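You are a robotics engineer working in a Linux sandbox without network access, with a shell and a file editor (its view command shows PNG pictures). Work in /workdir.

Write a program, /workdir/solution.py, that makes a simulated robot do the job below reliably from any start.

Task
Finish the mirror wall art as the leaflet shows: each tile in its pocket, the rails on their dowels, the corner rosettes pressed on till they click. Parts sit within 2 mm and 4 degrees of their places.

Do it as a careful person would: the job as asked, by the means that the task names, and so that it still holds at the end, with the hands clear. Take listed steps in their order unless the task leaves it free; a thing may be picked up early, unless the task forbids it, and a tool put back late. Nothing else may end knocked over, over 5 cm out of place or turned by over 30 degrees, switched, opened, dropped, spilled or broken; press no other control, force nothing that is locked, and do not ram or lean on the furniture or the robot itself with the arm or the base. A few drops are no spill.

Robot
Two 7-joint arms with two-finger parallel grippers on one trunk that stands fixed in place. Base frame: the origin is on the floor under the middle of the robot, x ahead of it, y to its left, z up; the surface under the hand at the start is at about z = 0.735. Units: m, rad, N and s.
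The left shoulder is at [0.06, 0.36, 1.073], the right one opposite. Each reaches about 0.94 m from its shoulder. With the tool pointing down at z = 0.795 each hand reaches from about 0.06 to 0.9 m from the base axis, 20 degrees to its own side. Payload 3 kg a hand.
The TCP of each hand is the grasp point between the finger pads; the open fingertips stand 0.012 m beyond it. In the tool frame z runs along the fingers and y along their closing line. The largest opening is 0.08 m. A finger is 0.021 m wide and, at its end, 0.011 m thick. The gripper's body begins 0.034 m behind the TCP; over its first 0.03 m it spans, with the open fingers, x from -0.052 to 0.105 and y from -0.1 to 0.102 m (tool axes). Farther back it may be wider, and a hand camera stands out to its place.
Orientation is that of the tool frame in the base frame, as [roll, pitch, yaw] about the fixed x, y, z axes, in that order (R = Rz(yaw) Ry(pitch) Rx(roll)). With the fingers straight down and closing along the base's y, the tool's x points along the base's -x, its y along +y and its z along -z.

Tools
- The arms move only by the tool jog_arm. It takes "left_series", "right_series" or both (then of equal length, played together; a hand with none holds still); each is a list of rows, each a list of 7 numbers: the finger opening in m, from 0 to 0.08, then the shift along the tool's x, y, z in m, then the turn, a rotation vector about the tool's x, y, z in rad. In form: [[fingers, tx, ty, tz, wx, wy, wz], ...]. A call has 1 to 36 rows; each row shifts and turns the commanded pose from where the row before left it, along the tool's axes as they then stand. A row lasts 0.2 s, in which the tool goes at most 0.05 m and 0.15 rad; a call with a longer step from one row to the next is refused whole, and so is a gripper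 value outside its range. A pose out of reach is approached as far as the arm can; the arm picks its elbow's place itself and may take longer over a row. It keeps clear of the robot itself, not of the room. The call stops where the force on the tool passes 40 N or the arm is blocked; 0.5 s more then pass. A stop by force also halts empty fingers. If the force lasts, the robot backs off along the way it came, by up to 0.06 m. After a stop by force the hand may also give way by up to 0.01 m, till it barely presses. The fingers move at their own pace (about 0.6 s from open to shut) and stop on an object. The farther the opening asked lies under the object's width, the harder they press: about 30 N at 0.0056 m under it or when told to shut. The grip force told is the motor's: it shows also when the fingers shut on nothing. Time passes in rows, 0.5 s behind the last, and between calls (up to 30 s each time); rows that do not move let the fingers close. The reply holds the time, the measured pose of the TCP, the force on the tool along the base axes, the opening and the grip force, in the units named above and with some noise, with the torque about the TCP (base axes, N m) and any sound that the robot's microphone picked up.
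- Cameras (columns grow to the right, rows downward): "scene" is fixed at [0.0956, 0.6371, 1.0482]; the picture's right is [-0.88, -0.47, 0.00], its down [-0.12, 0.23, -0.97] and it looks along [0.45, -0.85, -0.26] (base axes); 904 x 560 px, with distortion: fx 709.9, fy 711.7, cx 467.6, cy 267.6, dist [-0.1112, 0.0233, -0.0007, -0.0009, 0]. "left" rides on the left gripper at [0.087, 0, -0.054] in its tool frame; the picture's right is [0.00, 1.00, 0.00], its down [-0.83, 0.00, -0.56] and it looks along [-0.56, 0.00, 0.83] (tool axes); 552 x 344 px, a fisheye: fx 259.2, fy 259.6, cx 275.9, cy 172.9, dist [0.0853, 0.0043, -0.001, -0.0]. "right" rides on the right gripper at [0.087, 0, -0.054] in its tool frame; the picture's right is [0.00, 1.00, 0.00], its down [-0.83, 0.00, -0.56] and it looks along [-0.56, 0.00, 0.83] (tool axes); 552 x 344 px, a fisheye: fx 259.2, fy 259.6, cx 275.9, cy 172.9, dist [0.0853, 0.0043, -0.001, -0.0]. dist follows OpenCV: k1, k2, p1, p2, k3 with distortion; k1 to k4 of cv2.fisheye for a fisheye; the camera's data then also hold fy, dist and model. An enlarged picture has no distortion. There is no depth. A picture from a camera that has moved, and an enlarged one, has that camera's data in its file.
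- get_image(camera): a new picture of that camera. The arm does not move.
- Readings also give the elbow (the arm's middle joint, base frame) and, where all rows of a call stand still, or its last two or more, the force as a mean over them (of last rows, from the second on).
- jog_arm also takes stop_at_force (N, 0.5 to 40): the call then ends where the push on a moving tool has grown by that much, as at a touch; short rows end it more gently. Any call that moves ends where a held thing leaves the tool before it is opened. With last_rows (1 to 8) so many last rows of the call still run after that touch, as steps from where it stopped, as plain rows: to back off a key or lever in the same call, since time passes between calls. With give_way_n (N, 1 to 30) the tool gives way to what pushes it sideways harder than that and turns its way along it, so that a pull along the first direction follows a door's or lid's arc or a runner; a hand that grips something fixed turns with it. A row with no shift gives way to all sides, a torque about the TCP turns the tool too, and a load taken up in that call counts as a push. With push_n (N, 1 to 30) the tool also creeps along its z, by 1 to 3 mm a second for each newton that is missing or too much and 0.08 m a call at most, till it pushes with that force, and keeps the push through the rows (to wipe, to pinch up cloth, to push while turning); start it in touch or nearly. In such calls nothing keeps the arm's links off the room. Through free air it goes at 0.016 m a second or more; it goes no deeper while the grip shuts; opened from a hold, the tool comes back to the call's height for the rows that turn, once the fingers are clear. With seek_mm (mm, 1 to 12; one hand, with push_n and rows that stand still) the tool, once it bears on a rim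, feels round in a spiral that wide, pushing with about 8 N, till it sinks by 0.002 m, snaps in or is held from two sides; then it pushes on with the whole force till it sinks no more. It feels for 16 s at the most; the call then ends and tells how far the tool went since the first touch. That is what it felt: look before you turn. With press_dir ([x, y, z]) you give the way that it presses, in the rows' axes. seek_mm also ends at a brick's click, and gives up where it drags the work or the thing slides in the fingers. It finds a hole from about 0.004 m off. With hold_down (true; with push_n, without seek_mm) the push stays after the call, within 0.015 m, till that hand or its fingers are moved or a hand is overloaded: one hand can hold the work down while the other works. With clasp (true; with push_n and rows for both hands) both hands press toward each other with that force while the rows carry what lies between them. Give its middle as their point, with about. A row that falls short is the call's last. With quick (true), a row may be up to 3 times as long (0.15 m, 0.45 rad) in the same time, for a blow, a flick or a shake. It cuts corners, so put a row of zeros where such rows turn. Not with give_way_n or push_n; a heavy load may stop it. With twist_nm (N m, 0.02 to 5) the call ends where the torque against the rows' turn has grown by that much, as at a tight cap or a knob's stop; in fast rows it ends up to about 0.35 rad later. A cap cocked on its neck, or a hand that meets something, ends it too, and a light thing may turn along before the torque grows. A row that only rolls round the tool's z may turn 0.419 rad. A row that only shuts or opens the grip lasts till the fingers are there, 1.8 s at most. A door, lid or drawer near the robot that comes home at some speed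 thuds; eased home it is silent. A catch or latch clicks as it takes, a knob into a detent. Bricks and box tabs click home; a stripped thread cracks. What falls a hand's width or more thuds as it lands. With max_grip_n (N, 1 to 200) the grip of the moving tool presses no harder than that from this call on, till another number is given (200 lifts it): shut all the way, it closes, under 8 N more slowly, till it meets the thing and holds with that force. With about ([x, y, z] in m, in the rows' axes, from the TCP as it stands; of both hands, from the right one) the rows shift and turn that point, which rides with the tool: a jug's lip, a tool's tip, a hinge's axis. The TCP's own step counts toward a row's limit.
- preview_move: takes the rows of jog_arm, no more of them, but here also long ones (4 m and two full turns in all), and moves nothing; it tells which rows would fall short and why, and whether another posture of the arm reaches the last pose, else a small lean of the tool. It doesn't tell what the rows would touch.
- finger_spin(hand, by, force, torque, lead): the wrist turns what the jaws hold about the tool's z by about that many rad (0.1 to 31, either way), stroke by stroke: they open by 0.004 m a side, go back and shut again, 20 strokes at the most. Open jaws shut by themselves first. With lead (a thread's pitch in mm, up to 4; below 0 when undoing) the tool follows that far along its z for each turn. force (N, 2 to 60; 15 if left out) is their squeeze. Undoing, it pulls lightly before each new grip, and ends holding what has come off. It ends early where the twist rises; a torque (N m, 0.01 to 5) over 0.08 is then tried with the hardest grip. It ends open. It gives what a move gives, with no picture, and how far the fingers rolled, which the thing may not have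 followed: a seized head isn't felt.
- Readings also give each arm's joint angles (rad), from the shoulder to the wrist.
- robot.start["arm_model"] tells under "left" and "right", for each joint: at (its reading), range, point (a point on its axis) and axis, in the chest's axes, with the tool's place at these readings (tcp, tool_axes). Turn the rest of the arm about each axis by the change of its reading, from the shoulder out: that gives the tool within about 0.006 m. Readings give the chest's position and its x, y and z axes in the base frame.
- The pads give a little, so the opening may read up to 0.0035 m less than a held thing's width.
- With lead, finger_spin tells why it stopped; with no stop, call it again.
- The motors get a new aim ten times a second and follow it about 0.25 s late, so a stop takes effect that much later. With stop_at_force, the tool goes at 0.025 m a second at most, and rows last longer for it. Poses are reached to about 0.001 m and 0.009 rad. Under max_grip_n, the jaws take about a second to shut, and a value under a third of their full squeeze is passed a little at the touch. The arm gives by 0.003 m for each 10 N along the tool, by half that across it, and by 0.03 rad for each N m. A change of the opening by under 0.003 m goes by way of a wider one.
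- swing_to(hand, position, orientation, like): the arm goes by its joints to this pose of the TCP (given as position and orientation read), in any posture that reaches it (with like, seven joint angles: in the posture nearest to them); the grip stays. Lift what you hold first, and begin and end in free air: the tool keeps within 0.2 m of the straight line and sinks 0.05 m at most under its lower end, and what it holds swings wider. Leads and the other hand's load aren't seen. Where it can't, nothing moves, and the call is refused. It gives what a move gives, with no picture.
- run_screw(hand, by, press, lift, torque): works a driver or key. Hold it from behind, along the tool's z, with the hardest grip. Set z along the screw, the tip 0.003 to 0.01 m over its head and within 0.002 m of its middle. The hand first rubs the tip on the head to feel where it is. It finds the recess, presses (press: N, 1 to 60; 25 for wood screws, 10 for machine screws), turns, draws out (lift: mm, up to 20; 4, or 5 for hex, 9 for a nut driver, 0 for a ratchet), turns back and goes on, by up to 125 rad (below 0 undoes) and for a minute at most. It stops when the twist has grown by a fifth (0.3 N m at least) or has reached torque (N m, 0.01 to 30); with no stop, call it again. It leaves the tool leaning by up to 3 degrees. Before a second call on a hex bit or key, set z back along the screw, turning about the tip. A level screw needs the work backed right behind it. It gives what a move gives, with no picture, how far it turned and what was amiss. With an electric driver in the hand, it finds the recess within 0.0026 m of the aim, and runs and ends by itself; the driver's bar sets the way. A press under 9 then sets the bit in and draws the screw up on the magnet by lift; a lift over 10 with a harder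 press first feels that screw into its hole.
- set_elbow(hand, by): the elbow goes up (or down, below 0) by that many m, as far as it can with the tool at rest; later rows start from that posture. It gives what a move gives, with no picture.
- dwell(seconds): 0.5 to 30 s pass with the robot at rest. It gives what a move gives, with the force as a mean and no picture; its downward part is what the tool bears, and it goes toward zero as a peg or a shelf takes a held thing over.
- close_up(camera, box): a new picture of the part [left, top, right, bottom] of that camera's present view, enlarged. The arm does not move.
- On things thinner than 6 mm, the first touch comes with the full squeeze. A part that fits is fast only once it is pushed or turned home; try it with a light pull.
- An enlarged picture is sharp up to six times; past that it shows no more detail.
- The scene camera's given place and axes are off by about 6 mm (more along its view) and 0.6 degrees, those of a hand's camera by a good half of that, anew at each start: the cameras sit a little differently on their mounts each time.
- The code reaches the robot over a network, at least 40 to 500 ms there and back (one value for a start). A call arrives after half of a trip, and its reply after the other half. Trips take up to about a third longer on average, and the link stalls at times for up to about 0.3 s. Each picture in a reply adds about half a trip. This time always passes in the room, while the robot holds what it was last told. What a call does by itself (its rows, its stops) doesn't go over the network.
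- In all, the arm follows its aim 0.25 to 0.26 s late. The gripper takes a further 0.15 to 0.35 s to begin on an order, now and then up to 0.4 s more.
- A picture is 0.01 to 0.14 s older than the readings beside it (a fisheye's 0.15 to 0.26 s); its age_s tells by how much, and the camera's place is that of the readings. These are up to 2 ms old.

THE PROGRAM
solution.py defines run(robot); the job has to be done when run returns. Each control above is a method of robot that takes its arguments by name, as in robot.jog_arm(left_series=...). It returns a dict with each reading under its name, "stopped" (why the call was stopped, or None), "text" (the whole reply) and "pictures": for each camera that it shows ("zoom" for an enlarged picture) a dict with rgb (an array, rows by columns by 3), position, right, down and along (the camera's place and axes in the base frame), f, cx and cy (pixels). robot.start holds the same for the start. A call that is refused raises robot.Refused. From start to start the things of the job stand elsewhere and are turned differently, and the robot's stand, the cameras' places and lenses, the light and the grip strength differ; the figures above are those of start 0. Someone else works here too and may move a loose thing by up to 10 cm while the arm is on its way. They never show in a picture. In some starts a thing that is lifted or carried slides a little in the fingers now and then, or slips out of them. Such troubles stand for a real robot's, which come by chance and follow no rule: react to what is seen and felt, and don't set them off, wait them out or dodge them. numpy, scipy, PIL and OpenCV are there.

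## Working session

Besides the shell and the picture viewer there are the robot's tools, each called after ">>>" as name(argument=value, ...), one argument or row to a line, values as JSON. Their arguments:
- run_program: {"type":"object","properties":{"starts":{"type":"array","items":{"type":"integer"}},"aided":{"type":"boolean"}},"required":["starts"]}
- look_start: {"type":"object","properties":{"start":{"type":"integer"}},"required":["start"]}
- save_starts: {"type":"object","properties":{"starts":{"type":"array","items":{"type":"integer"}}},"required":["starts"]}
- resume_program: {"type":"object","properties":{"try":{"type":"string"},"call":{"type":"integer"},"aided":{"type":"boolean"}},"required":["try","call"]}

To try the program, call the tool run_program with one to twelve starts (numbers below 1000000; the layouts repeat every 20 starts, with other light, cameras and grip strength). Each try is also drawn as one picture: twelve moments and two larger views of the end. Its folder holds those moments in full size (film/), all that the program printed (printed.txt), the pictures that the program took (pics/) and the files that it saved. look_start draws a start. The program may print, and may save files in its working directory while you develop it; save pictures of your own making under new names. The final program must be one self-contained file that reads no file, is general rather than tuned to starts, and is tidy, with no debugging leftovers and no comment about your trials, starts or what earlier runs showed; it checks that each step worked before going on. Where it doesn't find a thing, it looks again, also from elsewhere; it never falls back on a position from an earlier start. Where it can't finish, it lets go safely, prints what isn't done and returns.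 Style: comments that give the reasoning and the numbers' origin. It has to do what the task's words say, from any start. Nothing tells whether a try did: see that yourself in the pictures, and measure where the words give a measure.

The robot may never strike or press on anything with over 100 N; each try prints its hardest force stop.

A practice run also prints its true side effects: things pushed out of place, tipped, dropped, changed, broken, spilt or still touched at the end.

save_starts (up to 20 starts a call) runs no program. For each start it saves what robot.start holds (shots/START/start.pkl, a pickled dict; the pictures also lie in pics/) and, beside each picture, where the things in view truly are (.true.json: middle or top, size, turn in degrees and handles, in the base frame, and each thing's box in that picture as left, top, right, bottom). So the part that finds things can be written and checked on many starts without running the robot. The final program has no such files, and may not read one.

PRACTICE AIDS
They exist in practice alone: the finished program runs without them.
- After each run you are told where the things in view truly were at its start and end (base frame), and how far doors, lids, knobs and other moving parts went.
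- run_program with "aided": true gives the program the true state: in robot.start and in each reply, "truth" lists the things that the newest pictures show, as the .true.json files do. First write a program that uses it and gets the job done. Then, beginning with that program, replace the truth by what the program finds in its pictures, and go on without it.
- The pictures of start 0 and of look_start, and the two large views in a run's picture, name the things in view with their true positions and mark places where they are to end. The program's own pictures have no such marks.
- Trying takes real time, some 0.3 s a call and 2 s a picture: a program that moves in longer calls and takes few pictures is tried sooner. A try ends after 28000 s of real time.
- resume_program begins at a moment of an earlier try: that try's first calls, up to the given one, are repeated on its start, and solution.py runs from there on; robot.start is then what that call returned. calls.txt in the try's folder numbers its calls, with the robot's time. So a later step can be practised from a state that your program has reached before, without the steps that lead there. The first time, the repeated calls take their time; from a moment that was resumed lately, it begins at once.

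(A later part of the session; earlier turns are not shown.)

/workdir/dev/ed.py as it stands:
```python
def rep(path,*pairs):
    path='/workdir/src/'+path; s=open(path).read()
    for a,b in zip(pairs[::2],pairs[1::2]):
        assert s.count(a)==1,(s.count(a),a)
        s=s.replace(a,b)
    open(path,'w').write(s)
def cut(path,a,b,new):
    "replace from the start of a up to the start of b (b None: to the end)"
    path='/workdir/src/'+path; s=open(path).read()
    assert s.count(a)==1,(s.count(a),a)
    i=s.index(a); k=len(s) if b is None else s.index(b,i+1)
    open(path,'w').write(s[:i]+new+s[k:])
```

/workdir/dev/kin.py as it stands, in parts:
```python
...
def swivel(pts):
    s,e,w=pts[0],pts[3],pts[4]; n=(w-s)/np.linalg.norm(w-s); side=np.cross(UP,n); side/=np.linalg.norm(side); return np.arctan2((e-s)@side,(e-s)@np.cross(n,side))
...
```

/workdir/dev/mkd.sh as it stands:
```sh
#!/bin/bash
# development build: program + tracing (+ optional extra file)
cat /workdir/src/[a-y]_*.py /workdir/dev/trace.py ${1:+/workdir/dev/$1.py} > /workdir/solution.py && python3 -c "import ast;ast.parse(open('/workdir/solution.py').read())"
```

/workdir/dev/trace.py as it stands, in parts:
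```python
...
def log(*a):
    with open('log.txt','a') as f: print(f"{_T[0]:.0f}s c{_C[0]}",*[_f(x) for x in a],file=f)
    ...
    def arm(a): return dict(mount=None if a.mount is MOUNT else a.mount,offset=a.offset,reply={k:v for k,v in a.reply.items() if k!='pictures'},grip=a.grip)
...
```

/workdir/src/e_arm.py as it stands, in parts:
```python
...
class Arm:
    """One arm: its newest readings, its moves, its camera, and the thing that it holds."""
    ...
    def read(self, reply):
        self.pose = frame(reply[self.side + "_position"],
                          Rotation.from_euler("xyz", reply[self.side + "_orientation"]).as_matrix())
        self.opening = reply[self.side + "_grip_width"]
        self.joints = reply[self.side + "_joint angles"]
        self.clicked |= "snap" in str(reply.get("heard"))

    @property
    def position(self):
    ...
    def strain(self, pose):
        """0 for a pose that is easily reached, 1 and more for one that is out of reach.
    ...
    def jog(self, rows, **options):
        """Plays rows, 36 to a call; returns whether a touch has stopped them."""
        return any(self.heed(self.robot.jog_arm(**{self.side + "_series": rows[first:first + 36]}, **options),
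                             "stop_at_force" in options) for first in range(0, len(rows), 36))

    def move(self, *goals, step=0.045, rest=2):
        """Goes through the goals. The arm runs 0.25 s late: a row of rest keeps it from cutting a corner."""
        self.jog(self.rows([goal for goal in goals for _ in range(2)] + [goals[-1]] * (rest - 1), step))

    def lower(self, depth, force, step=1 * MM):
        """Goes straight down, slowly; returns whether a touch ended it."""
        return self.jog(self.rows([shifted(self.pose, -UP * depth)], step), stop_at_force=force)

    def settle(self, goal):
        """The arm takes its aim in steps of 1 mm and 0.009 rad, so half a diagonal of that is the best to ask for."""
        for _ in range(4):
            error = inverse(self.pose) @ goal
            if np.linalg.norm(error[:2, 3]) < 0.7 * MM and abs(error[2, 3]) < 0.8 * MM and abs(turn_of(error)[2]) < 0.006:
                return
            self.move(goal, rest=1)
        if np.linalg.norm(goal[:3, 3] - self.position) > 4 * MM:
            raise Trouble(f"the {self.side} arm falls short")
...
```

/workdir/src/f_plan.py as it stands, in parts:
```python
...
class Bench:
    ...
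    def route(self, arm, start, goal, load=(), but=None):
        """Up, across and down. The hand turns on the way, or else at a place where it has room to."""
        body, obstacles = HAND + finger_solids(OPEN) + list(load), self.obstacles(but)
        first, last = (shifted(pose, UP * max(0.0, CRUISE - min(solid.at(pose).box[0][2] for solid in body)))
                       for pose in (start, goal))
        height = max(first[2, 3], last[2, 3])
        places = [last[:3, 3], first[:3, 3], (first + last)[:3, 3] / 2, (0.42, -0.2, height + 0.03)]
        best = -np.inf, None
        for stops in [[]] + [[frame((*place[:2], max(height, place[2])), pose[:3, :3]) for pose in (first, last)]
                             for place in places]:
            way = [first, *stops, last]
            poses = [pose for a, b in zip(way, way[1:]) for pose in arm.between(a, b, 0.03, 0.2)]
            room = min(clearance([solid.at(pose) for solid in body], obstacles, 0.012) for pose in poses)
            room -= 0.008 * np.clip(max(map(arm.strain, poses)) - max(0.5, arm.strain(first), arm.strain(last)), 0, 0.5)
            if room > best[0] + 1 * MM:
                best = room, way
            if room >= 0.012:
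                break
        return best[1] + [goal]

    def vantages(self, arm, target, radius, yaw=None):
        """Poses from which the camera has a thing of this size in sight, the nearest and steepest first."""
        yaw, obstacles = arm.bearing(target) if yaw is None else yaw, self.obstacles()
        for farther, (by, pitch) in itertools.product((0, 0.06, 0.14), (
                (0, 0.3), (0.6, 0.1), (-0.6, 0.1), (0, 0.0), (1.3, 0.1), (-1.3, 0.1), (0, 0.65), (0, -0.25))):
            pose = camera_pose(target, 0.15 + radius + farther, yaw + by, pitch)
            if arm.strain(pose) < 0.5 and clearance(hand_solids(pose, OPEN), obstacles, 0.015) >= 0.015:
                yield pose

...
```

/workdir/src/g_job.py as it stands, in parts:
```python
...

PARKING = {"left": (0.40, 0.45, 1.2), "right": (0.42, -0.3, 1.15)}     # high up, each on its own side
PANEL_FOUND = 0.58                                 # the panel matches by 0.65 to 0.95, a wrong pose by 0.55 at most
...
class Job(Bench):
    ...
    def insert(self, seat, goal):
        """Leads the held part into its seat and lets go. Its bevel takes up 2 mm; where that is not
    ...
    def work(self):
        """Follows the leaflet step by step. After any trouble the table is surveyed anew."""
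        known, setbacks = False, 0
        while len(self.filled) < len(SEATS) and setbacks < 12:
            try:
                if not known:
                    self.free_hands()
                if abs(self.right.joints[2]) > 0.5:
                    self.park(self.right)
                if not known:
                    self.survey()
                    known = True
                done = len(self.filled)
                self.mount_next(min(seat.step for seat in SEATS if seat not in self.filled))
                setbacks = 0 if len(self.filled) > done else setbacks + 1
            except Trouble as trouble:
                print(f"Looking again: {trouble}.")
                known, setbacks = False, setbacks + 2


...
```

>>> run_program(
  starts=[18],
)

```text
start 18: the program ran to its end; ended at 65 s after 28 calls; force stops 0; side effects: none; picture: runs/025_start18/film.png
truly, at the start (base frame, m): painted art panel middle [0.349, -0.23, 0.745], turned -91.0 degrees; gold mirror tile middle [0.385, 0.195, 0.742], turned 52.0 degrees; black mirror tile middle [0.452, 0.121, 0.742], turned -7.0 degrees; silver mirror tile middle [0.269, 0.075, 0.742], turned -98.0 degrees; silver mirror tile middle [0.328, 0.086, 0.742], turned 154.0 degrees; gold mirror tile middle [0.543, 0.054, 0.742], turned -108.0 degrees; silver mirror tile middle [0.669, -0.026, 0.742], turned 16.0 degrees; black mirror tile middle [0.471, 0.026, 0.742], turned 75.0 degrees; black mirror tile middle [0.323, 0.226, 0.742], turned -70.0 degrees; silver mirror tile middle [0.624, 0.148, 0.742], turned 129.0 degrees; gold mirror tile middle [0.399, -0.03, 0.742], turned -19.0 degrees; long frame rail middle [0.388, -0.421, 0.746], turned -5.0 degrees; long frame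 rail middle [0.382, -0.475, 0.746], turned 0.0 degrees; short frame rail middle [0.376, -0.622, 0.746], turned -3.0 degrees; short frame rail middle [0.323, -0.54, 0.746], turned -15.0 degrees; corner rosette middle [0.577, -0.079, 0.754], turned 140.0 degrees
truly, at the end (base frame, m): painted art panel middle [0.349, -0.23, 0.745], turned -91.0 degrees; gold mirror tile middle [0.385, 0.195, 0.742], turned 52.0 degrees; black mirror tile middle [0.452, 0.121, 0.742], turned -7.0 degrees; silver mirror tile middle [0.269, 0.075, 0.742], turned -98.0 degrees; silver mirror tile middle [0.328, 0.086, 0.742], turned 154.0 degrees; gold mirror tile middle [0.543, 0.054, 0.742], turned -108.0 degrees; silver mirror tile middle [0.669, -0.026, 0.742], turned 16.0 degrees; black mirror tile middle [0.471, 0.026, 0.742], turned 75.0 degrees; black mirror tile middle [0.323, 0.226, 0.742], turned -70.0 degrees; silver mirror tile middle [0.624, 0.148, 0.742], turned 129.0 degrees; gold mirror tile middle [0.399, -0.03, 0.742], turned -19.0 degrees; long frame rail middle [0.388, -0.421, 0.746], turned -5.0 degrees; long frame rail middle [0.382, -0.475, 0.746], turned 0.0 degrees; short frame rail middle [0.376, -0.622, 0.746], turned -3.0 degrees; short frame rail middle [0.323, -0.54, 0.746], turned -15.0 degrees; corner rosette middle [0.577, -0.079, 0.754], turned 140.0 degrees
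```

```bash
cd /workdir; cat $(ls -d runs/025*)/log.txt
```

```text
5s c2 at [450.7, -300.3, 860.2, -179.9] [0.08, 0.0, 0.07, 2.74, 0.0, 0.4, 0.15] [0.14, -0.347, 1.39]
6s c3   set 0.2 [0.08, 0.0, 0.07, 2.74, 0.0, 0.4, 0.15] [0.14, -0.347, 1.39] [0.1, -0.1, -0.1] None []
10s c4 at [449.3, -399.6, 839.4, 54.0] [0.01, 0.06, -0.1, 2.75, 0.03, 0.33, 2.08] [0.159, -0.366, 1.383]
11s c5   set 0.2 [0.01, 0.06, -0.1, 2.75, 0.03, 0.33, 2.08] [0.16, -0.368, 1.387] [0.1, 0.0, -0.1] None []
15s c6 at [499.9, -300.7, 839.5, 179.7] [0.03, 0.17, 0.1, 2.58, -0.06, 0.39, 0.18] [0.194, -0.348, 1.372]
16s c7   set 0.2 [0.03, 0.17, 0.1, 2.58, -0.06, 0.39, 0.18] [0.194, -0.348, 1.372] [0.0, -0.0, -0.1] None []
19s c8 at [397.4, 100.2, 841.0, -179.7] [0.66, 0.44, 0.27, 2.14, -0.21, 0.57, 1.08] [0.211, -0.217, 1.326]
20s c9   set 0.2 [0.66, 0.44, 0.27, 2.14, -0.21, 0.57, 1.08] [0.211, -0.217, 1.326] [-0.1, -0.1, -0.2] None []
23s c10 at [400.3, -300.7, 881.3, 179.7] [0.16, -0.2, 0.02, 2.9, 0.01, 0.44, 0.18] [0.077, -0.358, 1.4]
23s c11   set 0.2 [0.16, -0.2, 0.02, 2.9, 0.01, 0.44, 0.18] [0.077, -0.358, 1.4] [0.0, 0.1, -0.0] None []
26s c12   set -0.02 [-0.75, -0.35, 1.07, 2.87, 0.63, 0.54, -0.26] [0.057, -0.258, 1.381] [0.1, 0.1, -0.1] None []
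27s c13   set 0.2 [-0.2, -0.22, 0.42, 2.9, 0.2, 0.45, 0.04] [0.071, -0.326, 1.4] [-0.1, -0.3, 0.0] None []
29s c14 at [330.5, -298.2, 841.4, -179.9] [-0.64, -0.37, 1.18, 3.03, 0.95, 0.42, -0.4] [0.037, -0.248, 1.382]
30s c15   set 0.2 [-0.64, -0.37, 1.18, 3.03, 0.95, 0.42, -0.4] [0.037, -0.248, 1.382] [-0.1, 0.1, 0.0] None []
32s c16 at [448.2, -300.2, 899.1, -179.9] [-1.01, -0.35, 1.26, 2.72, 0.6, 0.62, -0.27] [0.083, -0.249, 1.378]
33s c17   set 0.2 [-0.64, -0.19, 0.85, 2.74, 0.27, 0.54, -0.04] [0.094, -0.306, 1.395] [0.5, 0.4, 0.0] None []
37s c18 at [331.6, -300.7, 838.6, -65.4] [-0.65, -0.33, 1.17, 3.04, 0.93, 0.39, -2.4] [0.048, -0.256, 1.382]
38s c19   set 0.2 [-0.65, -0.33, 1.17, 3.03, 0.93, 0.39, -2.4] [0.048, -0.256, 1.382] [0.0, 0.0, 0.0] None []
42s c20 at [499.9, -300.4, 1099.4, -180.0] [-1.2, -0.86, 1.08, 2.29, 0.74, 1.42, -0.47] [0.049, -0.135, 1.309]
44s c21   set 0.2 [-0.38, -0.37, 0.47, 2.35, 0.18, 1.14, -0.01] [0.029, -0.306, 1.392] [0.0, -0.2, -0.2] None []
47s c22 at [300.5, -1.1, 900.7, 180.0] [-0.26, -0.1, 1.26, 2.62, 0.17, 0.56, 0.86] [0.075, -0.283, 1.391]
50s c23 at [418.7, -449.1, 895.9, 122.6] [-0.75, -0.21, 0.55, 2.81, 0.23, 0.52, 0.59] [0.091, -0.327, 1.396]
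55s c24 at [302.4, 1.5, 898.3, -65.3] [0.24, -0.02, 0.74, 2.61, 0.02, 0.55, -1.03] [0.099, -0.295, 1.395]
60s c25 at [419.2, -451.6, 900.1, 122.7] [-0.77, -0.22, 0.57, 2.8, 0.24, 0.54, 0.58] [0.088, -0.33, 1.398]
63s c26 at [551.1, -450.5, 839.4, 180.0] [-0.78, 0.34, 0.56, 2.39, -0.38, 0.49, 0.09] [0.211, -0.448, 1.348]
64s c27   set 0.2 [-0.4, 0.29, 0.2, 2.4, -0.13, 0.46, -0.09] [0.221, -0.408, 1.353] [0.0, 0.1, 0.1] None []
65s c28   set 0.05 [-0.4, 0.29, 0.2, 2.4, -0.13, 0.46, -0.09] [0.221, -0.408, 1.353] [0.0, -0.0, -0.1] None []
```

```bash
cd /workdir
python3 - <<'E'
import sys; sys.path.insert(0,'dev')
from ed import *
cut('e_arm.py','    def move(self, *goals','    def lower(','''    def move(self, *goals, step=0.045, rest=2):
        """Goes through the goals. The arm runs 0.25 s late: a row of rest keeps it from cutting a corner.

        The arm lets its elbow drift, and the wall may be only 0.28 m beside the shoulder. So the way
        is gone in pieces that can't take the elbow far past its limit, and near that it is raised.
        """
        rows = self.rows([goal for goal in goals for _ in range(2)] + [goals[-1]] * (rest - 1), step)
        while rows:
            lengths = np.cumsum([np.linalg.norm(row[1:4]) + 0.25 * np.linalg.norm(row[4:]) for row in rows])
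            if self.elbow_room < 0.05 < lengths[-1]:
                self.heed(self.robot.set_elbow(hand=self.side, by=0.2))
            count = max(1, np.searchsorted(lengths, max(0.08, 2 * self.elbow_room)))
            self.jog(rows[:count])
            rows = rows[count:]

''')
rep('e_arm.py','''        self.joints = reply[self.side + "_joint angles"]
''','''        self.joints = reply[self.side + "_joint angles"]
        # The elbow is 0.11 m thick toward the wall, so it keeps within 0.14 m to the right of the shoulder.
        self.elbow_room = reply[self.side + "_elbow"][1] - self.shoulder[1] + 0.14 if self.side == "right" else np.inf
''')
rep('f_plan.py','max(0.5, arm.strain(first), arm.strain(last)), 0, 0.5)','max(0.1, arm.strain(first), arm.strain(last)), 0, 0.5)',
 'if arm.strain(pose) < 0.5 and clearance','if arm.strain(pose) < 0.1 and clearance')
rep('g_job.py','"right": (0.42, -0.3, 1.15)}','"right": (0.5, -0.3, 1.15)}','if abs(self.right.joints[2]) > 0.5:','if abs(self.right.joints[2]) > 0.8:')
E
cat >> dev/trace.py <<'E'
_heed=Arm.heed
def heed(self,reply,may_stop=False):
    try: return _heed(self,reply,may_stop)
    finally:
        if self.elbow_room<0.01: log('   ELBOW',self.elbow_room,self.pose,np.round(self.joints,1).tolist())
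Arm.heed=heed
E
cat > dev/lg.sh <<'E'
#!/bin/bash
# short log of the runs with this prefix
for d in /workdir/runs/$1*; do echo == $(basename $d); grep -v "fit \|lower\|state\|mount\|held\| room \|insert\|inspect\|check .* True\|heard snap" $d/log.txt | cut -c1-${2:-170}; done
E
chmod +x dev/lg.sh; dev/mkd.sh xrails
```

```text
(no output)
```

>>> run_program(
  starts=[24,18],
  aided=true,
)

```text
start 24: the program ran to its end; ended at 1202 s after 557 calls; force stops 0; side effects: none; picture: runs/026_start24/film.png
truly, at the start (base frame, m): painted art panel middle [0.355, -0.243, 0.745], turned -87.0 degrees; gold mirror tile middle [0.607, 0.153, 0.742], turned 65.0 degrees; black mirror tile middle [0.513, -0.06, 0.742], turned -76.0 degrees; silver mirror tile middle [0.479, 0.216, 0.742], turned -27.0 degrees; silver mirror tile middle [0.29, 0.064, 0.742], turned 80.0 degrees; gold mirror tile middle [0.285, -0.013, 0.742], turned -89.0 degrees; silver mirror tile middle [0.417, 0.018, 0.742], turned -55.0 degrees; black mirror tile middle [0.347, 0.188, 0.742], turned -111.0 degrees; black mirror tile middle [0.505, 0.152, 0.742], turned 35.0 degrees; silver mirror tile middle [0.429, 0.164, 0.742], turned -9.0 degrees; gold mirror tile middle [0.349, -0.006, 0.742], turned -88.0 degrees; long frame rail middle [0.361, -0.434, 0.746], turned 3.0 degrees; long frame rail middle [0.422, -0.508, 0.746], turned -1.0 degrees; short frame rail middle [0.312, -0.623, 0.746], turned 3.0 degrees; short frame rail middle [0.428, -0.563, 0.746], turned 5.0 degrees; corner rosette middle [0.578, -0.104, 0.754], turned -129.0 degrees
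truly, at the end (base frame, m): painted art panel middle [0.355, -0.243, 0.745], turned -87.0 degrees; gold mirror tile middle [0.607, 0.153, 0.742], turned 65.0 degrees; black mirror tile middle [0.513, -0.06, 0.742], turned -76.0 degrees; silver mirror tile middle [0.479, 0.216, 0.742], turned -27.0 degrees; silver mirror tile middle [0.29, 0.064, 0.742], turned 80.0 degrees; gold mirror tile middle [0.285, -0.013, 0.742], turned -89.0 degrees; silver mirror tile middle [0.417, 0.018, 0.742], turned -55.0 degrees; black mirror tile middle [0.347, 0.188, 0.742], turned -111.0 degrees; black mirror tile middle [0.505, 0.152, 0.742], turned 35.0 degrees; silver mirror tile middle [0.429, 0.164, 0.742], turned -9.0 degrees; gold mirror tile middle [0.349, -0.006, 0.742], turned -88.0 degrees; long frame rail middle [0.451, -0.238, 0.755], turned 93.0 degrees; long frame rail middle [0.259, -0.248, 0.755], turned 94.0 degrees; short frame rail middle [0.356, -0.599, 0.746], turned 4.0 degrees; short frame rail middle [0.363, -0.379, 0.755], turned 3.0 degrees; corner rosette middle [0.578, -0.104, 0.754], turned -129.0 degrees
Looking again: the long rail has been moved.
Looking again: the short rail has been moved.
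Looking again: the panel has moved.
Looking again: the right arm stopped in row 26 (right hand): the arm was blocked (forearm on something outside); the commanded pose is now the measured one.
Looking again: no short rail is found.
Looking again: no short rail is found.
Looking again: the right arm falls short.
Looking again: the right arm falls short.
Not done: short rail, rosette, rosette, rosette, rosette

start 18: the program ran to its end; ended at 479 s after 283 calls; force stops 6, the hardest at 63 N; side effects: none; picture: runs/026_start18/film.png
truly, at the start (base frame, m): painted art panel middle [0.349, -0.23, 0.745], turned -91.0 degrees; gold mirror tile middle [0.385, 0.195, 0.742], turned 52.0 degrees; black mirror tile middle [0.452, 0.121, 0.742], turned -7.0 degrees; silver mirror tile middle [0.269, 0.075, 0.742], turned -98.0 degrees; silver mirror tile middle [0.328, 0.086, 0.742], turned 154.0 degrees; gold mirror tile middle [0.543, 0.054, 0.742], turned -108.0 degrees; silver mirror tile middle [0.669, -0.026, 0.742], turned 16.0 degrees; black mirror tile middle [0.471, 0.026, 0.742], turned 75.0 degrees; black mirror tile middle [0.323, 0.226, 0.742], turned -70.0 degrees; silver mirror tile middle [0.624, 0.148, 0.742], turned 129.0 degrees; gold mirror tile middle [0.399, -0.03, 0.742], turned -19.0 degrees; long frame rail middle [0.388, -0.421, 0.746], turned -5.0 degrees; long frame rail middle [0.382, -0.475, 0.746], turned 0.0 degrees; short frame rail middle [0.376, -0.622, 0.746], turned -3.0 degrees; short frame rail middle [0.323, -0.54, 0.746], turned -15.0 degrees; corner rosette middle [0.577, -0.079, 0.754], turned 140.0 degrees
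truly, at the end (base frame, m): painted art panel middle [0.349, -0.229, 0.745], turned -91.0 degrees; gold mirror tile middle [0.385, 0.195, 0.742], turned 52.0 degrees; black mirror tile middle [0.452, 0.121, 0.742], turned -7.0 degrees; silver mirror tile middle [0.269, 0.075, 0.742], turned -98.0 degrees; silver mirror tile middle [0.328, 0.086, 0.742], turned 154.0 degrees; gold mirror tile middle [0.543, 0.054, 0.742], turned -108.0 degrees; silver mirror tile middle [0.669, -0.026, 0.742], turned 16.0 degrees; black mirror tile middle [0.471, 0.026, 0.742], turned 75.0 degrees; black mirror tile middle [0.323, 0.226, 0.742], turned -70.0 degrees; silver mirror tile middle [0.624, 0.148, 0.742], turned 129.0 degrees; gold mirror tile middle [0.399, -0.03, 0.742], turned -19.0 degrees; long frame rail middle [0.445, -0.23, 0.755], turned 89.0 degrees; long frame rail middle [0.381, -0.47, 0.746], turned 1.0 degrees; short frame rail middle [0.376, -0.622, 0.746], turned -3.0 degrees; short frame rail middle [0.323, -0.54, 0.746], turned -15.0 degrees; corner rosette middle [0.577, -0.079, 0.754], turned 140.0 degrees
Looking again: the right arm stopped in row 1 (right hand): the force on the tool passed its limit at 40 N (the readings are from after the stop); the commanded pose is now the measured one.
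Looking again: the right arm stopped in row 2 (right hand): the force on the tool passed its limit at 51 N (the readings are from after the stop); the commanded pose is now the measured one.
Looking again: the right arm stopped in row 2 (right hand): the force on the tool passed its limit at 63 N (the readings are from after the stop); the commanded pose is now the measured one.
Looking again: the right arm stopped in row 2 (right hand): the force on the tool passed its limit at 53 N (the readings are from after the stop); the commanded pose is now the measured one.
Looking again: the right arm stopped in row 2 (right hand): the force on the tool passed its limit at 54 N (the readings are from after the stop); the commanded pose is now the measured one.
Looking again: the right arm stopped in row 2 (right hand): the force on the tool passed its limit at 45 N (the readings are from after the stop); the commanded pose is now the measured one.
Not done: long rail, long rail, short rail, short rail, rosette, rosette, rosette, rosette
```

```bash
cd /workdir; dev/lg.sh 026
```

```text
== 026_start18
0s c0 survey
57s c31 take right <long rail 0.97 [0.388, -0.421]> [0.0, 0.0, 24.0, -0.0] 0.03
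82s c48   push True [0.3, -0.5, 0.5, -0.0, -0.4, -0.2]
83s c49    STOP stopped in row 1 (right hand): the force on the tool passed its limit at 40 N (the readings are from after the stop); the commanded pose is now the me [44
83s c49 TROUBLE the right arm stopped in row 1 (right hand): the force on the tool passed its limit at 40 N (the readings are from after the stop); the commanded pose is 
86s c51 survey
126s c72 take right <long rail 0.89 [0.382, -0.475]> [0.0, 0.0, 24.0, -0.0] 0.03
146s c86    STOP stopped in row 2 (right hand): the force on the tool passed its limit at 51 N (the readings are from after the stop); the commanded pose is now the me [4
146s c86 TROUBLE the right arm stopped in row 2 (right hand): the force on the tool passed its limit at 51 N (the readings are from after the stop); the commanded pose is
146s c86 set_down right [381.8, -474.8, 734.7, -179.8]
162s c96 survey
202s c117 take right <long rail 0.88 [0.382, -0.475]> [0.0, 0.0, 24.0, -0.0] 0.03
224s c133    STOP stopped in row 2 (right hand): the force on the tool passed its limit at 63 N (the readings are from after the stop); the commanded pose is now the me [
224s c133 TROUBLE the right arm stopped in row 2 (right hand): the force on the tool passed its limit at 63 N (the readings are from after the stop); the commanded pose i
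224s c133 set_down right [381.5, -475.2, 734.8, 179.9]
240s c143 survey
280s c164 take right <long rail 0.88 [0.382, -0.474]> [0.0, 0.0, 24.0, -0.0] 0.03
301s c179    STOP stopped in row 2 (right hand): the force on the tool passed its limit at 53 N (the readings are from after the stop); the commanded pose is now the me [
301s c179 TROUBLE the right arm stopped in row 2 (right hand): the force on the tool passed its limit at 53 N (the readings are from after the stop); the commanded pose i
301s c179 set_down right [382.0, -473.8, 734.8, -179.9]
318s c189 survey
357s c210 take right <long rail 0.88 [0.382, -0.473]> [0.0, 0.0, 24.0, -0.0] 0.03
378s c224    STOP stopped in row 2 (right hand): the force on the tool passed its limit at 54 N (the readings are from after the stop); the commanded pose is now the me [
378s c224 TROUBLE the right arm stopped in row 2 (right hand): the force on the tool passed its limit at 54 N (the readings are from after the stop); the commanded pose i
378s c224 set_down right [382.0, -472.6, 734.8, -179.6]
402s c238    untwist [0.6, -0.4, -0.4, 2.2, -0.2, 1.3, 0.3] -> [0.2, -0.4, -0.0, 2.2, -0.0, 1.3, 0.1]
402s c238 survey
439s c258 take right <long rail 0.87 [0.382, -0.471]> [0.0, 0.0, 24.0, -0.0] 0.03
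458s c271    STOP stopped in row 2 (right hand): the force on the tool passed its limit at 45 N (the readings are from after the stop); the commanded pose is now the me [
458s c271 TROUBLE the right arm stopped in row 2 (right hand): the force on the tool passed its limit at 45 N (the readings are from after the stop); the commanded pose i
458s c271 set_down right [381.9, -470.7, 734.9, -179.5]
== 026_start24
0s c0 survey
68s c31 take right <long rail 0.88 [0.361, -0.435]> [0.0, 0.0, 24.0, -0.0] 0.03
74s c33 TROUBLE the long rail has been moved
79s c35 survey
124s c54 take right <long rail 0.86 [0.442, -0.467]> [0.0, 0.0, 26.2, -0.0] 0.03
154s c70   push False [-0.6, -0.1, 6.8, 0.1, -0.1, 0.1]
169s c79   push True [0.3, -0.5, 2.2, -0.1, 0.1, -0.0]
184s c89 take right <long rail 0.84 [0.422, -0.509]> [0.0, 0.0, 27.6, -0.0] 0.03
219s c107   push True [-0.0, 0.4, 0.1, 0.1, -0.3, 0.0]
238s c117 bring_near <short rail 0.70 [0.428, -0.563]>
238s c118 lean 0.3 4.0 [[0.428, -0.563, 0.746], 5.0, 0]
238s c118 drag right <short rail 0.70 [0.428, -0.563]> [429.2, -581.2, 764.7, 95.1] 0.03 [-0.009, 0.1, 0.0]
260s c127   dragged [[0.425, -0.526, 0.746], 5.0, 0]
273s c134 TROUBLE the short rail has been moved
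273s c134 survey
327s c162 take right <short rail 0.73 [0.425, -0.526]> [0.0, 0.0, 24.0, -0.0] 0.03
349s c174 TROUBLE the panel has moved
349s c174 set_down right [424.6, -526.2, 735.2, -174.7]
378s c184    untwist [1.9, 0.9, -2.1, 2.2, 0.7, 1.5, -0.5] -> [0.2, -0.4, -0.0, 2.3, -0.0, 1.3, 0.1]
378s c184 survey
422s c204 take right <short rail 0.75 [0.423, -0.529]> [0.0, 0.0, 27.6, -0.0] 0.03
449s c217   push True [-0.7, -0.0, 0.4, -0.1, -0.1, 0.1]
464s c225 bring_near <short rail 0.66 [0.311, -0.623]>
464s c226 lean 0.85 -1.661 [[0.312, -0.623, 0.746], 3.0, 0]
464s c226 drag right <short rail 0.66 [0.311, -0.623]> [366.0, -618.8, 773.0, 93.5] 0.0 [0.083, 0.055, 0.0]
490s c234    STOP stopped in row 26 (right hand): the arm was blocked (forearm on something outside); the commanded pose is now the measured one [434.3, -575.8, 773.8, 92
490s c234 TROUBLE the right arm stopped in row 26 (right hand): the arm was blocked (forearm on something outside); the commanded pose is now the measured one
504s c239    untwist [-1.1, -0.7, 1.0, 2.2, 0.6, 1.4, -0.4] -> [0.1, -0.3, 0.0, 2.2, 0.0, 1.3, 0.1]
504s c239 survey
550s c257 bring_near <short rail 0.64 [0.312, -0.622]>
550s c258 lean 0.7 -1.863 [[0.312, -0.622, 0.746], 4.0, 0]
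550s c258 drag right <short rail 0.64 [0.312, -0.622]> [367.1, -620.7, 773.0, 93.6] 0.0 [0.083, 0.055, 0.0]
579s c267   dragged [[0.327, -0.615, 0.746], 3.0, 0]
589s c270    untwist [-1.1, -0.7, 1.0, 2.2, 0.6, 1.4, -0.4] -> [0.1, -0.4, 0.0, 2.2, 0.0, 1.3, 0.1]
768s c353 TROUBLE no short rail is found
768s c353 survey
819s c375 bring_near <short rail 0.57 [0.327, -0.615]>
819s c376 lean 0.7 2.487 [[0.327, -0.615, 0.746], 3.0, 0]
819s c376 drag right <short rail 0.57 [0.327, -0.615]> [326.8, -616.4, 773.0, 93.3] 0.0 [0.084, 0.055, 0.0]
846s c384   dragged [[0.356, -0.599, 0.746], 4.0, 0]
856s c387    untwist [-1.0, -0.7, 0.9, 2.2, 0.5, 1.4, -0.3] -> [0.1, -0.4, 0.0, 2.3, 0.0, 1.2, 0.1]
1059s c480 TROUBLE no short rail is found
1059s c480 survey
1106s c500 bring_near <short rail 0.64 [0.355, -0.599]>
1106s c501 lean 0.85 -1.539 [[0.356, -0.599, 0.746], 4.0, 0]
1106s c501 drag right <short rail 0.64 [0.355, -0.599]> [356.1, -608.7, 765.9, -85.9] 0.03 [-0.007, 0.1, 0.0]
1128s c513 TROUBLE the right arm falls short
1128s c513 survey
1183s c538 bring_near <short rail 0.65 [0.355, -0.599]>
1183s c539 lean 0.7 4.0 [[0.356, -0.599, 0.746], 4.0, 0]
1183s c539 drag right <short rail 0.65 [0.355, -0.599]> [356.3, -611.6, 766.1, 94.0] 0.03 [-0.007, 0.1, 0.0]
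1195s c545 TROUBLE the right arm falls short
```

```bash
cd /workdir; sed -n '/c31 take/,/c51 survey/p' runs/026_start18/log.txt | cut -c1-300; sed -n '/c72 take/,/c96 survey/p' runs/026_start18/log.txt | cut -c1-300; awk '($1>=40 && $1<=50)||($1>=78 && $1<=88)' runs/026_start18/joints.txt
```

```text
57s c31 take right <long rail 0.97 [0.388, -0.421]> [0.0, 0.0, 24.0, -0.0] 0.03
61s c33     fit v13 long rail 0.907 [-0.0, 0.1, 0.0, -0.0, -0.0, 0.0]
65s c36     lower 22.0 6 -> False 20.7 [1.0, -0.3, -0.3]
71s c41   held [0.1, 0.0, 23.7] lean 0.005 0.017 28.7
71s c41 insert seat0 [444.6, -230.4, 744.0, -90.6]
77s c45     fit v14 long rail 0.877 [-0.0, 0.2, -0.0, -0.0, 0.0, 0.0]
77s c45     fit v14 panel 0.926 [0.1, 0.3, -0.0, 0.0, -0.0, -0.0]
82s c48     lower 11.8 4 -> False 10.8 [-0.3, 0.3, 0.2]
82s c48   push True [0.3, -0.5, 0.5, -0.0, -0.4, -0.2]
83s c49    STOP stopped in row 1 (right hand): the force on the tool passed its limit at 40 N (the readings are from after the stop); the commanded pose is now the me [444.0, -230.8, 768.3, -90.8] 0.027
83s c49 TROUBLE the right arm stopped in row 1 (right hand): the force on the tool passed its limit at 40 N (the readings are from after the stop); the commanded pose is now the measured one
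86s c51 survey
126s c72 take right <long rail 0.89 [0.382, -0.475]> [0.0, 0.0, 24.0, -0.0] 0.03
131s c75     fit v23 long rail 0.877 [0.0, -0.3, 0.0, -0.0, -0.0, 0.0]
135s c78     lower 22.0 6 -> False 21.8 [0.2, -0.6, -0.2]
137s c79   held [0.4, 0.0, 24.1] lean 0.008 0.017 28.3
137s c79 insert seat0 [444.3, -230.5, 744.0, -90.6]
143s c84     fit v24 long rail 0.581 [0.0, 0.2, 0.0, -0.0, -0.0, -0.1]
143s c84     fit v24 long rail 0.874 [-0.0, 0.1, 2.3, -0.0, 0.4, 0.1]
143s c84     fit v24 panel 0.86 [0.7, 0.7, -0.0, 0.0, -0.0, 0.0]
146s c86    STOP stopped in row 2 (right hand): the force on the tool passed its limit at 51 N (the readings are from after the stop); the commanded pose is now the me [445.3, -231.3, 788.0, -90.6] 0.017
146s c86 TROUBLE the right arm stopped in row 2 (right hand): the force on the tool passed its limit at 51 N (the readings are from after the stop); the commanded pose is now the measured one
146s c86 set_down right [381.8, -474.8, 734.7, -179.8]
151s c90     fit v25 long rail 0.721 [-0.0, 0.0, 0.0, -0.0, -0.0, 0.1]
156s c92     lower 14.0 4 -> True 8.1 [-0.2, 0.3, 0.6]
162s c96 survey
40 69 right [387.7, -420.9, 758.7, 175.2] [-0.145, 0.295, 0.009, 2.862, 0.18, -0.01, -0.234] [0.229, -0.3819, 1.351]
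41 71 right [387.7, -421.1, 758.7, 175.2] [-0.147, 0.295, 0.009, 2.862, 0.18, -0.01, -0.236] [0.229, -0.3819, 1.351]
42 73 right [401.2, -373.2, 819.0, -161.3] [0.059, 0.042, -0.091, 2.897, 0.033, 0.204, -0.391] [0.1552, -0.3601, 1.3844]
43 74 right [425.6, -293.2, 819.5, -122.2] [0.119, 0.096, 0.058, 2.806, -0.01, 0.239, -0.822] [0.17, -0.3408, 1.3794]
44 77 right [444.4, -229.3, 786.6, -90.8] [0.169, 0.276, 0.122, 2.677, -0.152, 0.192, -1.121] [0.2217, -0.3202, 1.3558]
46 78 right [444.5, -231.3, 779.4, -90.3] [0.173, 0.3, 0.11, 2.672, -0.168, 0.171, -1.122] [0.2285, -0.3211, 1.3497]
47 79 right [444.3, -230.7, 779.0, -90.8] [0.206, 0.3, 0.082, 2.67, -0.187, 0.176, -1.089] [0.2295, -0.319, 1.3515]
48 82 right [444.1, -230.6, 768.2, -90.8] [0.22, 0.339, 0.065, 2.66, -0.201, 0.147, -1.079] [0.2349, -0.3146, 1.3428]
49 83 right [444.0, -230.8, 768.3, -90.8] [0.216, 0.339, 0.068, 2.66, -0.199, 0.148, -1.082] [0.2349, -0.3146, 1.3428]
50 84 right [443.9, -230.7, 768.3, -90.8] [0.216, 0.339, 0.066, 2.662, -0.199, 0.148, -1.08] [0.2349, -0.3146, 1.3428]
78 135 right [382.0, -475.1, 759.1, -179.8] [-0.314, 0.304, 0.021, 2.841, 0.215, -0.01, -0.511] [0.2241, -0.4118, 1.3496]
79 137 right [382.0, -475.2, 758.8, -179.8] [-0.314, 0.304, 0.021, 2.841, 0.215, -0.012, -0.511] [0.2241, -0.4118, 1.3496]
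80 138 right [392.4, -434.7, 821.3, -164.7] [-0.101, 0.028, -0.112, 2.904, 0.033, 0.202, -0.513] [0.1491, -0.3773, 1.387]
81 140 right [411.8, -352.1, 819.3, -134.8] [-0.002, 0.059, 0.023, 2.866, -0.007, 0.216, -0.761] [0.1617, -0.3607, 1.3863]
82 142 right [438.6, -248.9, 818.8, -97.9] [0.093, 0.143, 0.171, 2.731, -0.103, 0.272, -1.072] [0.1856, -0.3324, 1.3732]
83 143 right [444.5, -231.1, 788.5, -90.7] [0.136, 0.271, 0.145, 2.679, -0.202, 0.201, -1.086] [0.2178, -0.3246, 1.3569]
85 145 right [444.7, -230.6, 787.4, -90.8] [0.14, 0.276, 0.138, 2.676, -0.211, 0.194, -1.077] [0.222, -0.325, 1.3534]
86 146 right [445.3, -231.3, 788.0, -90.6] [0.147, 0.271, 0.131, 2.677, -0.22, 0.197, -1.07] [0.2196, -0.3236, 1.3557]
87 148 right [413.4, -350.4, 814.4, -135.2] [0.007, 0.08, 0.014, 2.857, -0.038, 0.208, -0.723] [0.1652, -0.356, 1.3802]
88 150 right [386.8, -453.0, 816.7, -172.4] [-0.115, 0.049, -0.155, 2.897, 0.021, 0.202, -0.422] [0.156, -0.3836, 1.3854]
```

View /workdir/runs/026_start18/film.png

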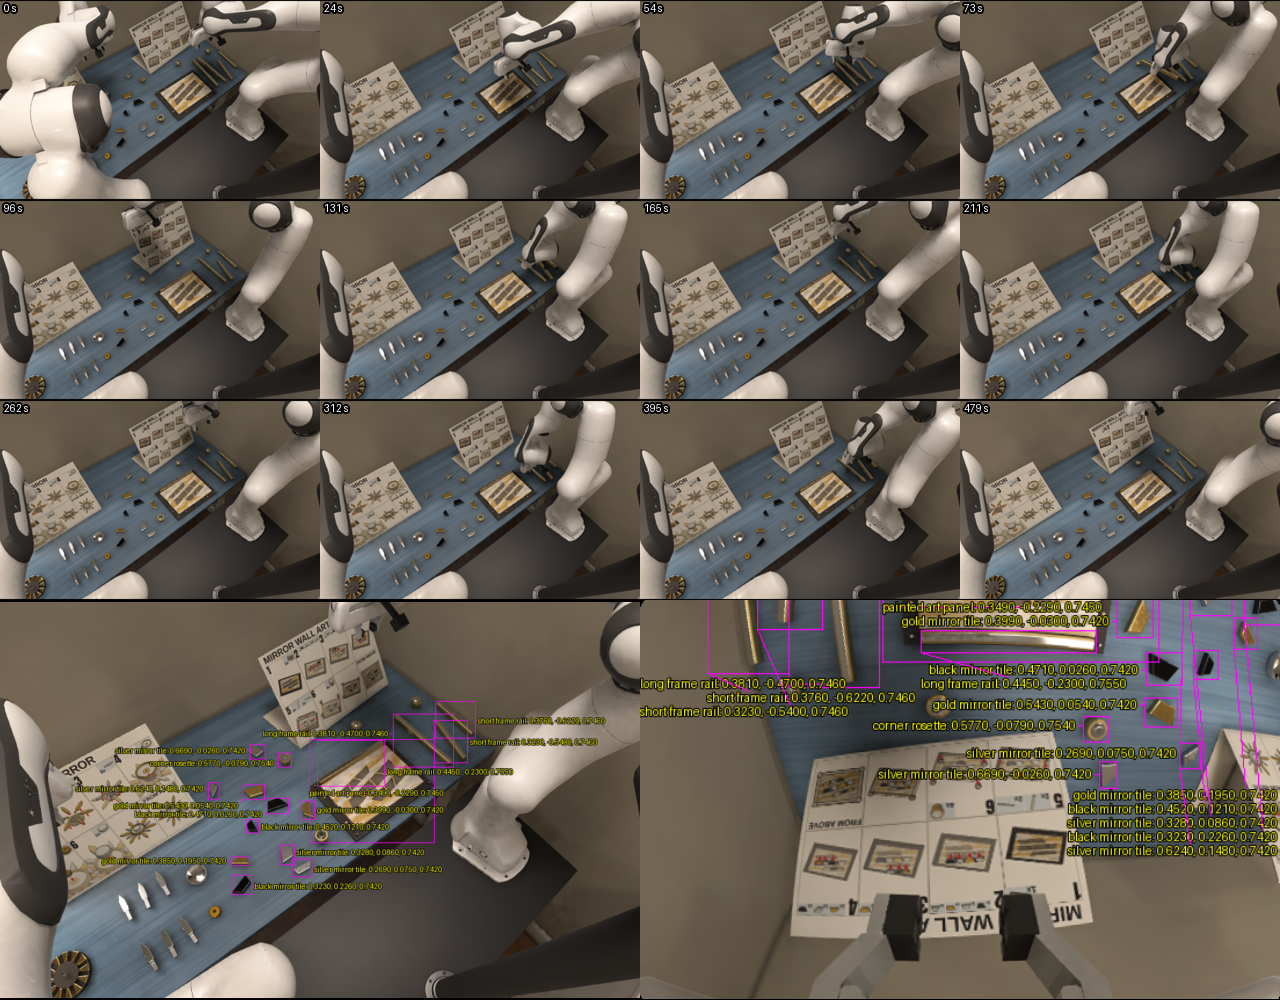

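```bash
cd /workdir; sed -n '/c117 bring/,/c134 survey/p;/c162 take/,/c174 set_down/p;/c225 bring/,/c239 survey/p;/c500 bring/,/c513 survey/p' runs/026_start24/log.txt | cut -c1-200; awk '($1>=118 && $1<=128)||($1>=226 && $1<=236)||($1>=502 && $1<=513)||($1>=540 && $1<=545)' runs/026_start24/joints.txt | cut -c1-140
```

```text
238s c117 bring_near <short rail 0.70 [0.428, -0.563]>
238s c118 lean 0.3 4.0 [[0.428, -0.563, 0.746], 5.0, 0]
238s c118 drag right <short rail 0.70 [0.428, -0.563]> [429.2, -581.2, 764.7, 95.1] 0.03 [-0.009, 0.1, 0.0]
253s c124     lower 15.0 3 -> False 14.9 [-0.1, -0.2, 0.0]
260s c127   dragged [[0.425, -0.526, 0.746], 5.0, 0]
260s c127 state 2
268s c131  inspect v32 <short rail 0.70 [0.419, -0.463]> False [418.6, -463.2, 735.1, -174.9] []
273s c134 TROUBLE the short rail has been moved
273s c134 survey
327s c162 take right <short rail 0.73 [0.425, -0.526]> [0.0, 0.0, 24.0, -0.0] 0.03
335s c166     fit v42 short rail 0.792 [-0.0, 0.1, 0.0, -0.0, -0.0, -0.2]
341s c169     lower 22.0 6 -> False 21.5 [0.0, 0.2, 0.4]
345s c171   held [-0.4, 0.0, 24.3] lean 0.003 0.017 41.1
345s c171 insert seat2 [362.4, -378.7, 744.0, -176.7]
349s c174     fit v43 short rail 0.838 [-0.2, 0.1, 0.0, -0.0, -0.0, 0.1]
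349s c174     fit v43 panel 0.548 [0.1, -0.0, -0.0, -0.0, 0.0, -0.3]
349s c174 TROUBLE the panel has moved
349s c174 set_down right [424.6, -526.2, 735.2, -174.7]
464s c225 bring_near <short rail 0.66 [0.311, -0.623]>
464s c226 lean 0.85 -1.661 [[0.312, -0.623, 0.746], 3.0, 0]
464s c226 drag right <short rail 0.66 [0.311, -0.623]> [366.0, -618.8, 773.0, 93.5] 0.0 [0.083, 0.055, 0.0]
484s c233     lower 20.0 2 -> True 13.5 [0.3, 0.5, 0.6]
490s c234    STOP stopped in row 26 (right hand): the arm was blocked (forearm on something outside); the commanded pose is now the measured one [434.3, -575.8, 773.8, 92.5] 0.0
490s c234 TROUBLE the right arm stopped in row 26 (right hand): the arm was blocked (forearm on something outside); the commanded pose is now the measured one
504s c239    untwist [-1.1, -0.7, 1.0, 2.2, 0.6, 1.4, -0.4] -> [0.1, -0.3, 0.0, 2.2, 0.0, 1.3, 0.1]
504s c239 survey
1106s c500 bring_near <short rail 0.64 [0.355, -0.599]>
1106s c501 lean 0.85 -1.539 [[0.356, -0.599, 0.746], 4.0, 0]
1106s c501 drag right <short rail 0.64 [0.355, -0.599]> [356.1, -608.7, 765.9, -85.9] 0.03 [-0.007, 0.1, 0.0]
1128s c513 TROUBLE the right arm falls short
1128s c513 survey
119 243 right [414.4, -544.9, 867.0, 105.9] [0.108, -0.019, -0.595, 2.742, -0.281, 0.394, 1.066] [0.1289, -0.4014, 1.3919]
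120 245 right [427.0, -579.2, 776.7, 94.8] [0.175, 0.445, -0.679, 2.656, -0.513, -0.023, 1.567] [0.2615, -0.3781, 1.3289]
121 246 right [430.4, -582.6, 780.4, 95.3] [0.159, 0.433, -0.67, 2.648, -0.517, -0.01, 1.552] [0.2571, -0.3819, 1.3327]
122 248 right [429.4, -581.9, 780.3, 95.3] [0.164, 0.433, -0.675, 2.649, -0.517, -0.012, 1.552] [0.2571, -0.3819, 1.3327]
123 249 right [429.6, -581.0, 780.3, 95.2] [0.147, 0.428, -0.66, 2.651, -0.515, -0.014, 1.546] [0.2549, -0.3808, 1.3349]
124 253 right [430.8, -581.2, 765.4, 95.2] [0.127, 0.485, -0.632, 2.634, -0.499, -0.052, 1.553] [0.2698, -0.3841, 1.3204]
125 256 right [425.7, -545.2, 764.3, 95.2] [0.274, 0.478, -0.686, 2.691, -0.464, -0.066, 1.609] [0.2689, -0.3555, 1.3251]
126 258 right [426.5, -549.1, 764.4, 95.2] [0.258, 0.48, -0.681, 2.686, -0.466, -0.066, 1.6] [0.2684, -0.3597, 1.3247]
127 260 right [425.5, -550.4, 784.7, 95.2] [0.302, 0.401, -0.737, 2.709, -0.476, -0.012, 1.58] [0.2479, -0.3571, 1.3393]
128 264 right [415.9, -506.6, 868.0, 127.1] [0.297, -0.038, -0.67, 2.721, -0.356, 0.543, 0.866] [0.1247, -0.3949, 1.3904]
227 472 right [355.8, -603.7, 860.1, 94.4] [-1.791, -1.306, 1.977, 2.78, 1.744, 0.456, 0.152] [0.2022, -0.0724, 1.1256]
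228 474 right [363.8, -618.1, 786.6, 93.6] [-1.911, -1.489, 2.239, 2.597, 1.995, 0.323, 0.162] [0.2283, -0.0828, 1.0457]
229 476 right [365.4, -619.0, 788.5, 93.7] [-1.913, -1.487, 2.232, 2.595, 1.986, 0.325, 0.162] [0.2254, -0.0783, 1.05]
230 477 right [366.4, -618.1, 788.6, 93.7] [-1.913, -1.484, 2.232, 2.595, 1.979, 0.321, 0.168] [0.2266, -0.0793, 1.0495]
231 478 right [366.3, -618.2, 788.6, 93.6] [-1.913, -1.484, 2.232, 2.595, 1.979, 0.321, 0.168] [0.2266, -0.0793, 1.0495]
232 479 right [366.1, -619.7, 788.0, 93.6] [-1.915, -1.489, 2.232, 2.594, 1.986, 0.325, 0.162] [0.2305, -0.0823, 1.0491]
233 484 right [366.2, -618.1, 774.5, 93.6] [-1.932, -1.497, 2.264, 2.566, 2.011, 0.304, 0.161] [0.2295, -0.0832, 1.041]
234 490 right [434.3, -575.8, 773.8, 92.5] [-1.941, -1.386, 2.231, 2.499, 1.581, 0.229, 0.539] [0.2375, -0.0852, 1.0829]
235 491 right [435.0, -576.2, 773.7, 92.4] [-1.943, -1.386, 2.231, 2.499, 1.581, 0.229, 0.539] [0.2387, -0.0869, 1.082]
236 494 right [435.6, -576.5, 823.7, 92.5] [-1.869, -1.321, 2.103, 2.588, 1.466, 0.279, 0.557] [0.2229, -0.0777, 1.1089]
502 1112 right [332.8, -511.6, 981.0, 167.1] [-0.155, -0.716, -0.312, 2.965, -0.579, 0.85, 0.213] [-0.0918, -0.3626, 1.364]
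503 1115 right [332.0, -512.5, 981.3, -139.1] [-0.073, -0.742, -0.258, 3.021, -0.988, 0.902, -0.421] [-0.0964, -0.3696, 1.3596]
504 1118 right [333.6, -517.1, 972.1, -86.2] [0.117, -0.665, -0.323, 3.03, -1.302, 1.075, -0.913] [-0.0681, -0.4044, 1.3682]
505 1119 right [333.5, -517.1, 972.1, -86.3] [0.119, -0.665, -0.323, 3.03, -1.302, 1.075, -0.913] [-0.0681, -0.4044, 1.3682]
506 1121 right [333.5, -517.1, 972.1, -86.3] [0.119, -0.665, -0.323, 3.03, -1.302, 1.075, -0.913] [-0.0681, -0.4044, 1.3682]
507 1122 right [333.5, -517.1, 972.1, -86.3] [0.119, -0.665, -0.323, 3.03, -1.302, 1.075, -0.913] [-0.0681, -0.4044, 1.3682]
508 1123 right [333.5, -517.1, 972.1, -86.3] [0.119, -0.665, -0.323, 3.03, -1.302, 1.075, -0.913] [-0.0681, -0.4044, 1.3682]
509 1124 right [333.5, -517.1, 972.1, -86.3] [0.119, -0.665, -0.323, 3.03, -1.302, 1.075, -0.913] [-0.0681, -0.4044, 1.3682]
510 1125 right [333.5, -517.1, 972.1, -86.3] [0.119, -0.665, -0.323, 3.03, -1.302, 1.075, -0.913] [-0.0681, -0.4044, 1.3682]
511 1126 right [333.5, -517.1, 972.1, -86.3] [0.119, -0.665, -0.323, 3.03, -1.302, 1.075, -0.913] [-0.0681, -0.4044, 1.3682]
512 1127 right [333.5, -517.1, 972.1, -86.3] [0.119, -0.665, -0.323, 3.03, -1.302, 1.075, -0.913] [-0.0681, -0.4044, 1.3682]
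513 1128 right [333.5, -517.1, 972.1, -86.3] [0.119, -0.665, -0.323, 3.03, -1.302, 1.075, -0.913] [-0.0681, -0.4044, 1.3682]
540 1189 right [345.6, -575.0, 879.1, 99.5] [-0.653, -0.171, -0.042, 2.894, -1.147, 0.321, 1.803] [0.0811, -0.3775, 1.3999]
541 1190 right [346.7, -583.0, 865.8, 98.1] [-0.691, -0.098, -0.01, 2.847, -1.398, 0.335, 2.066] [0.0983, -0.3936, 1.3978]
542 1191 right [346.9, -582.8, 865.2, 98.1] [-0.691, -0.094, -0.01, 2.845, -1.403, 0.335, 2.073] [0.0973, -0.3897, 1.396]
543 1192 right [346.8, -583.0, 864.1, 98.1] [-0.894, -0.091, 0.192, 2.845, -1.396, 0.318, 2.075] [0.1044, -0.3916, 1.3917]
544 1194 right [347.1, -583.3, 863.7, 98.1] [-1.023, -0.093, 0.323, 2.843, -1.391, 0.307, 2.072] [0.1068, -0.3866, 1.3928]
545 1195 right [346.7, -584.2, 862.9, 98.1] [-1.18, -0.094, 0.475, 2.841, -1.391, 0.293, 2.075] [0.1105, -0.3883, 1.395]
```

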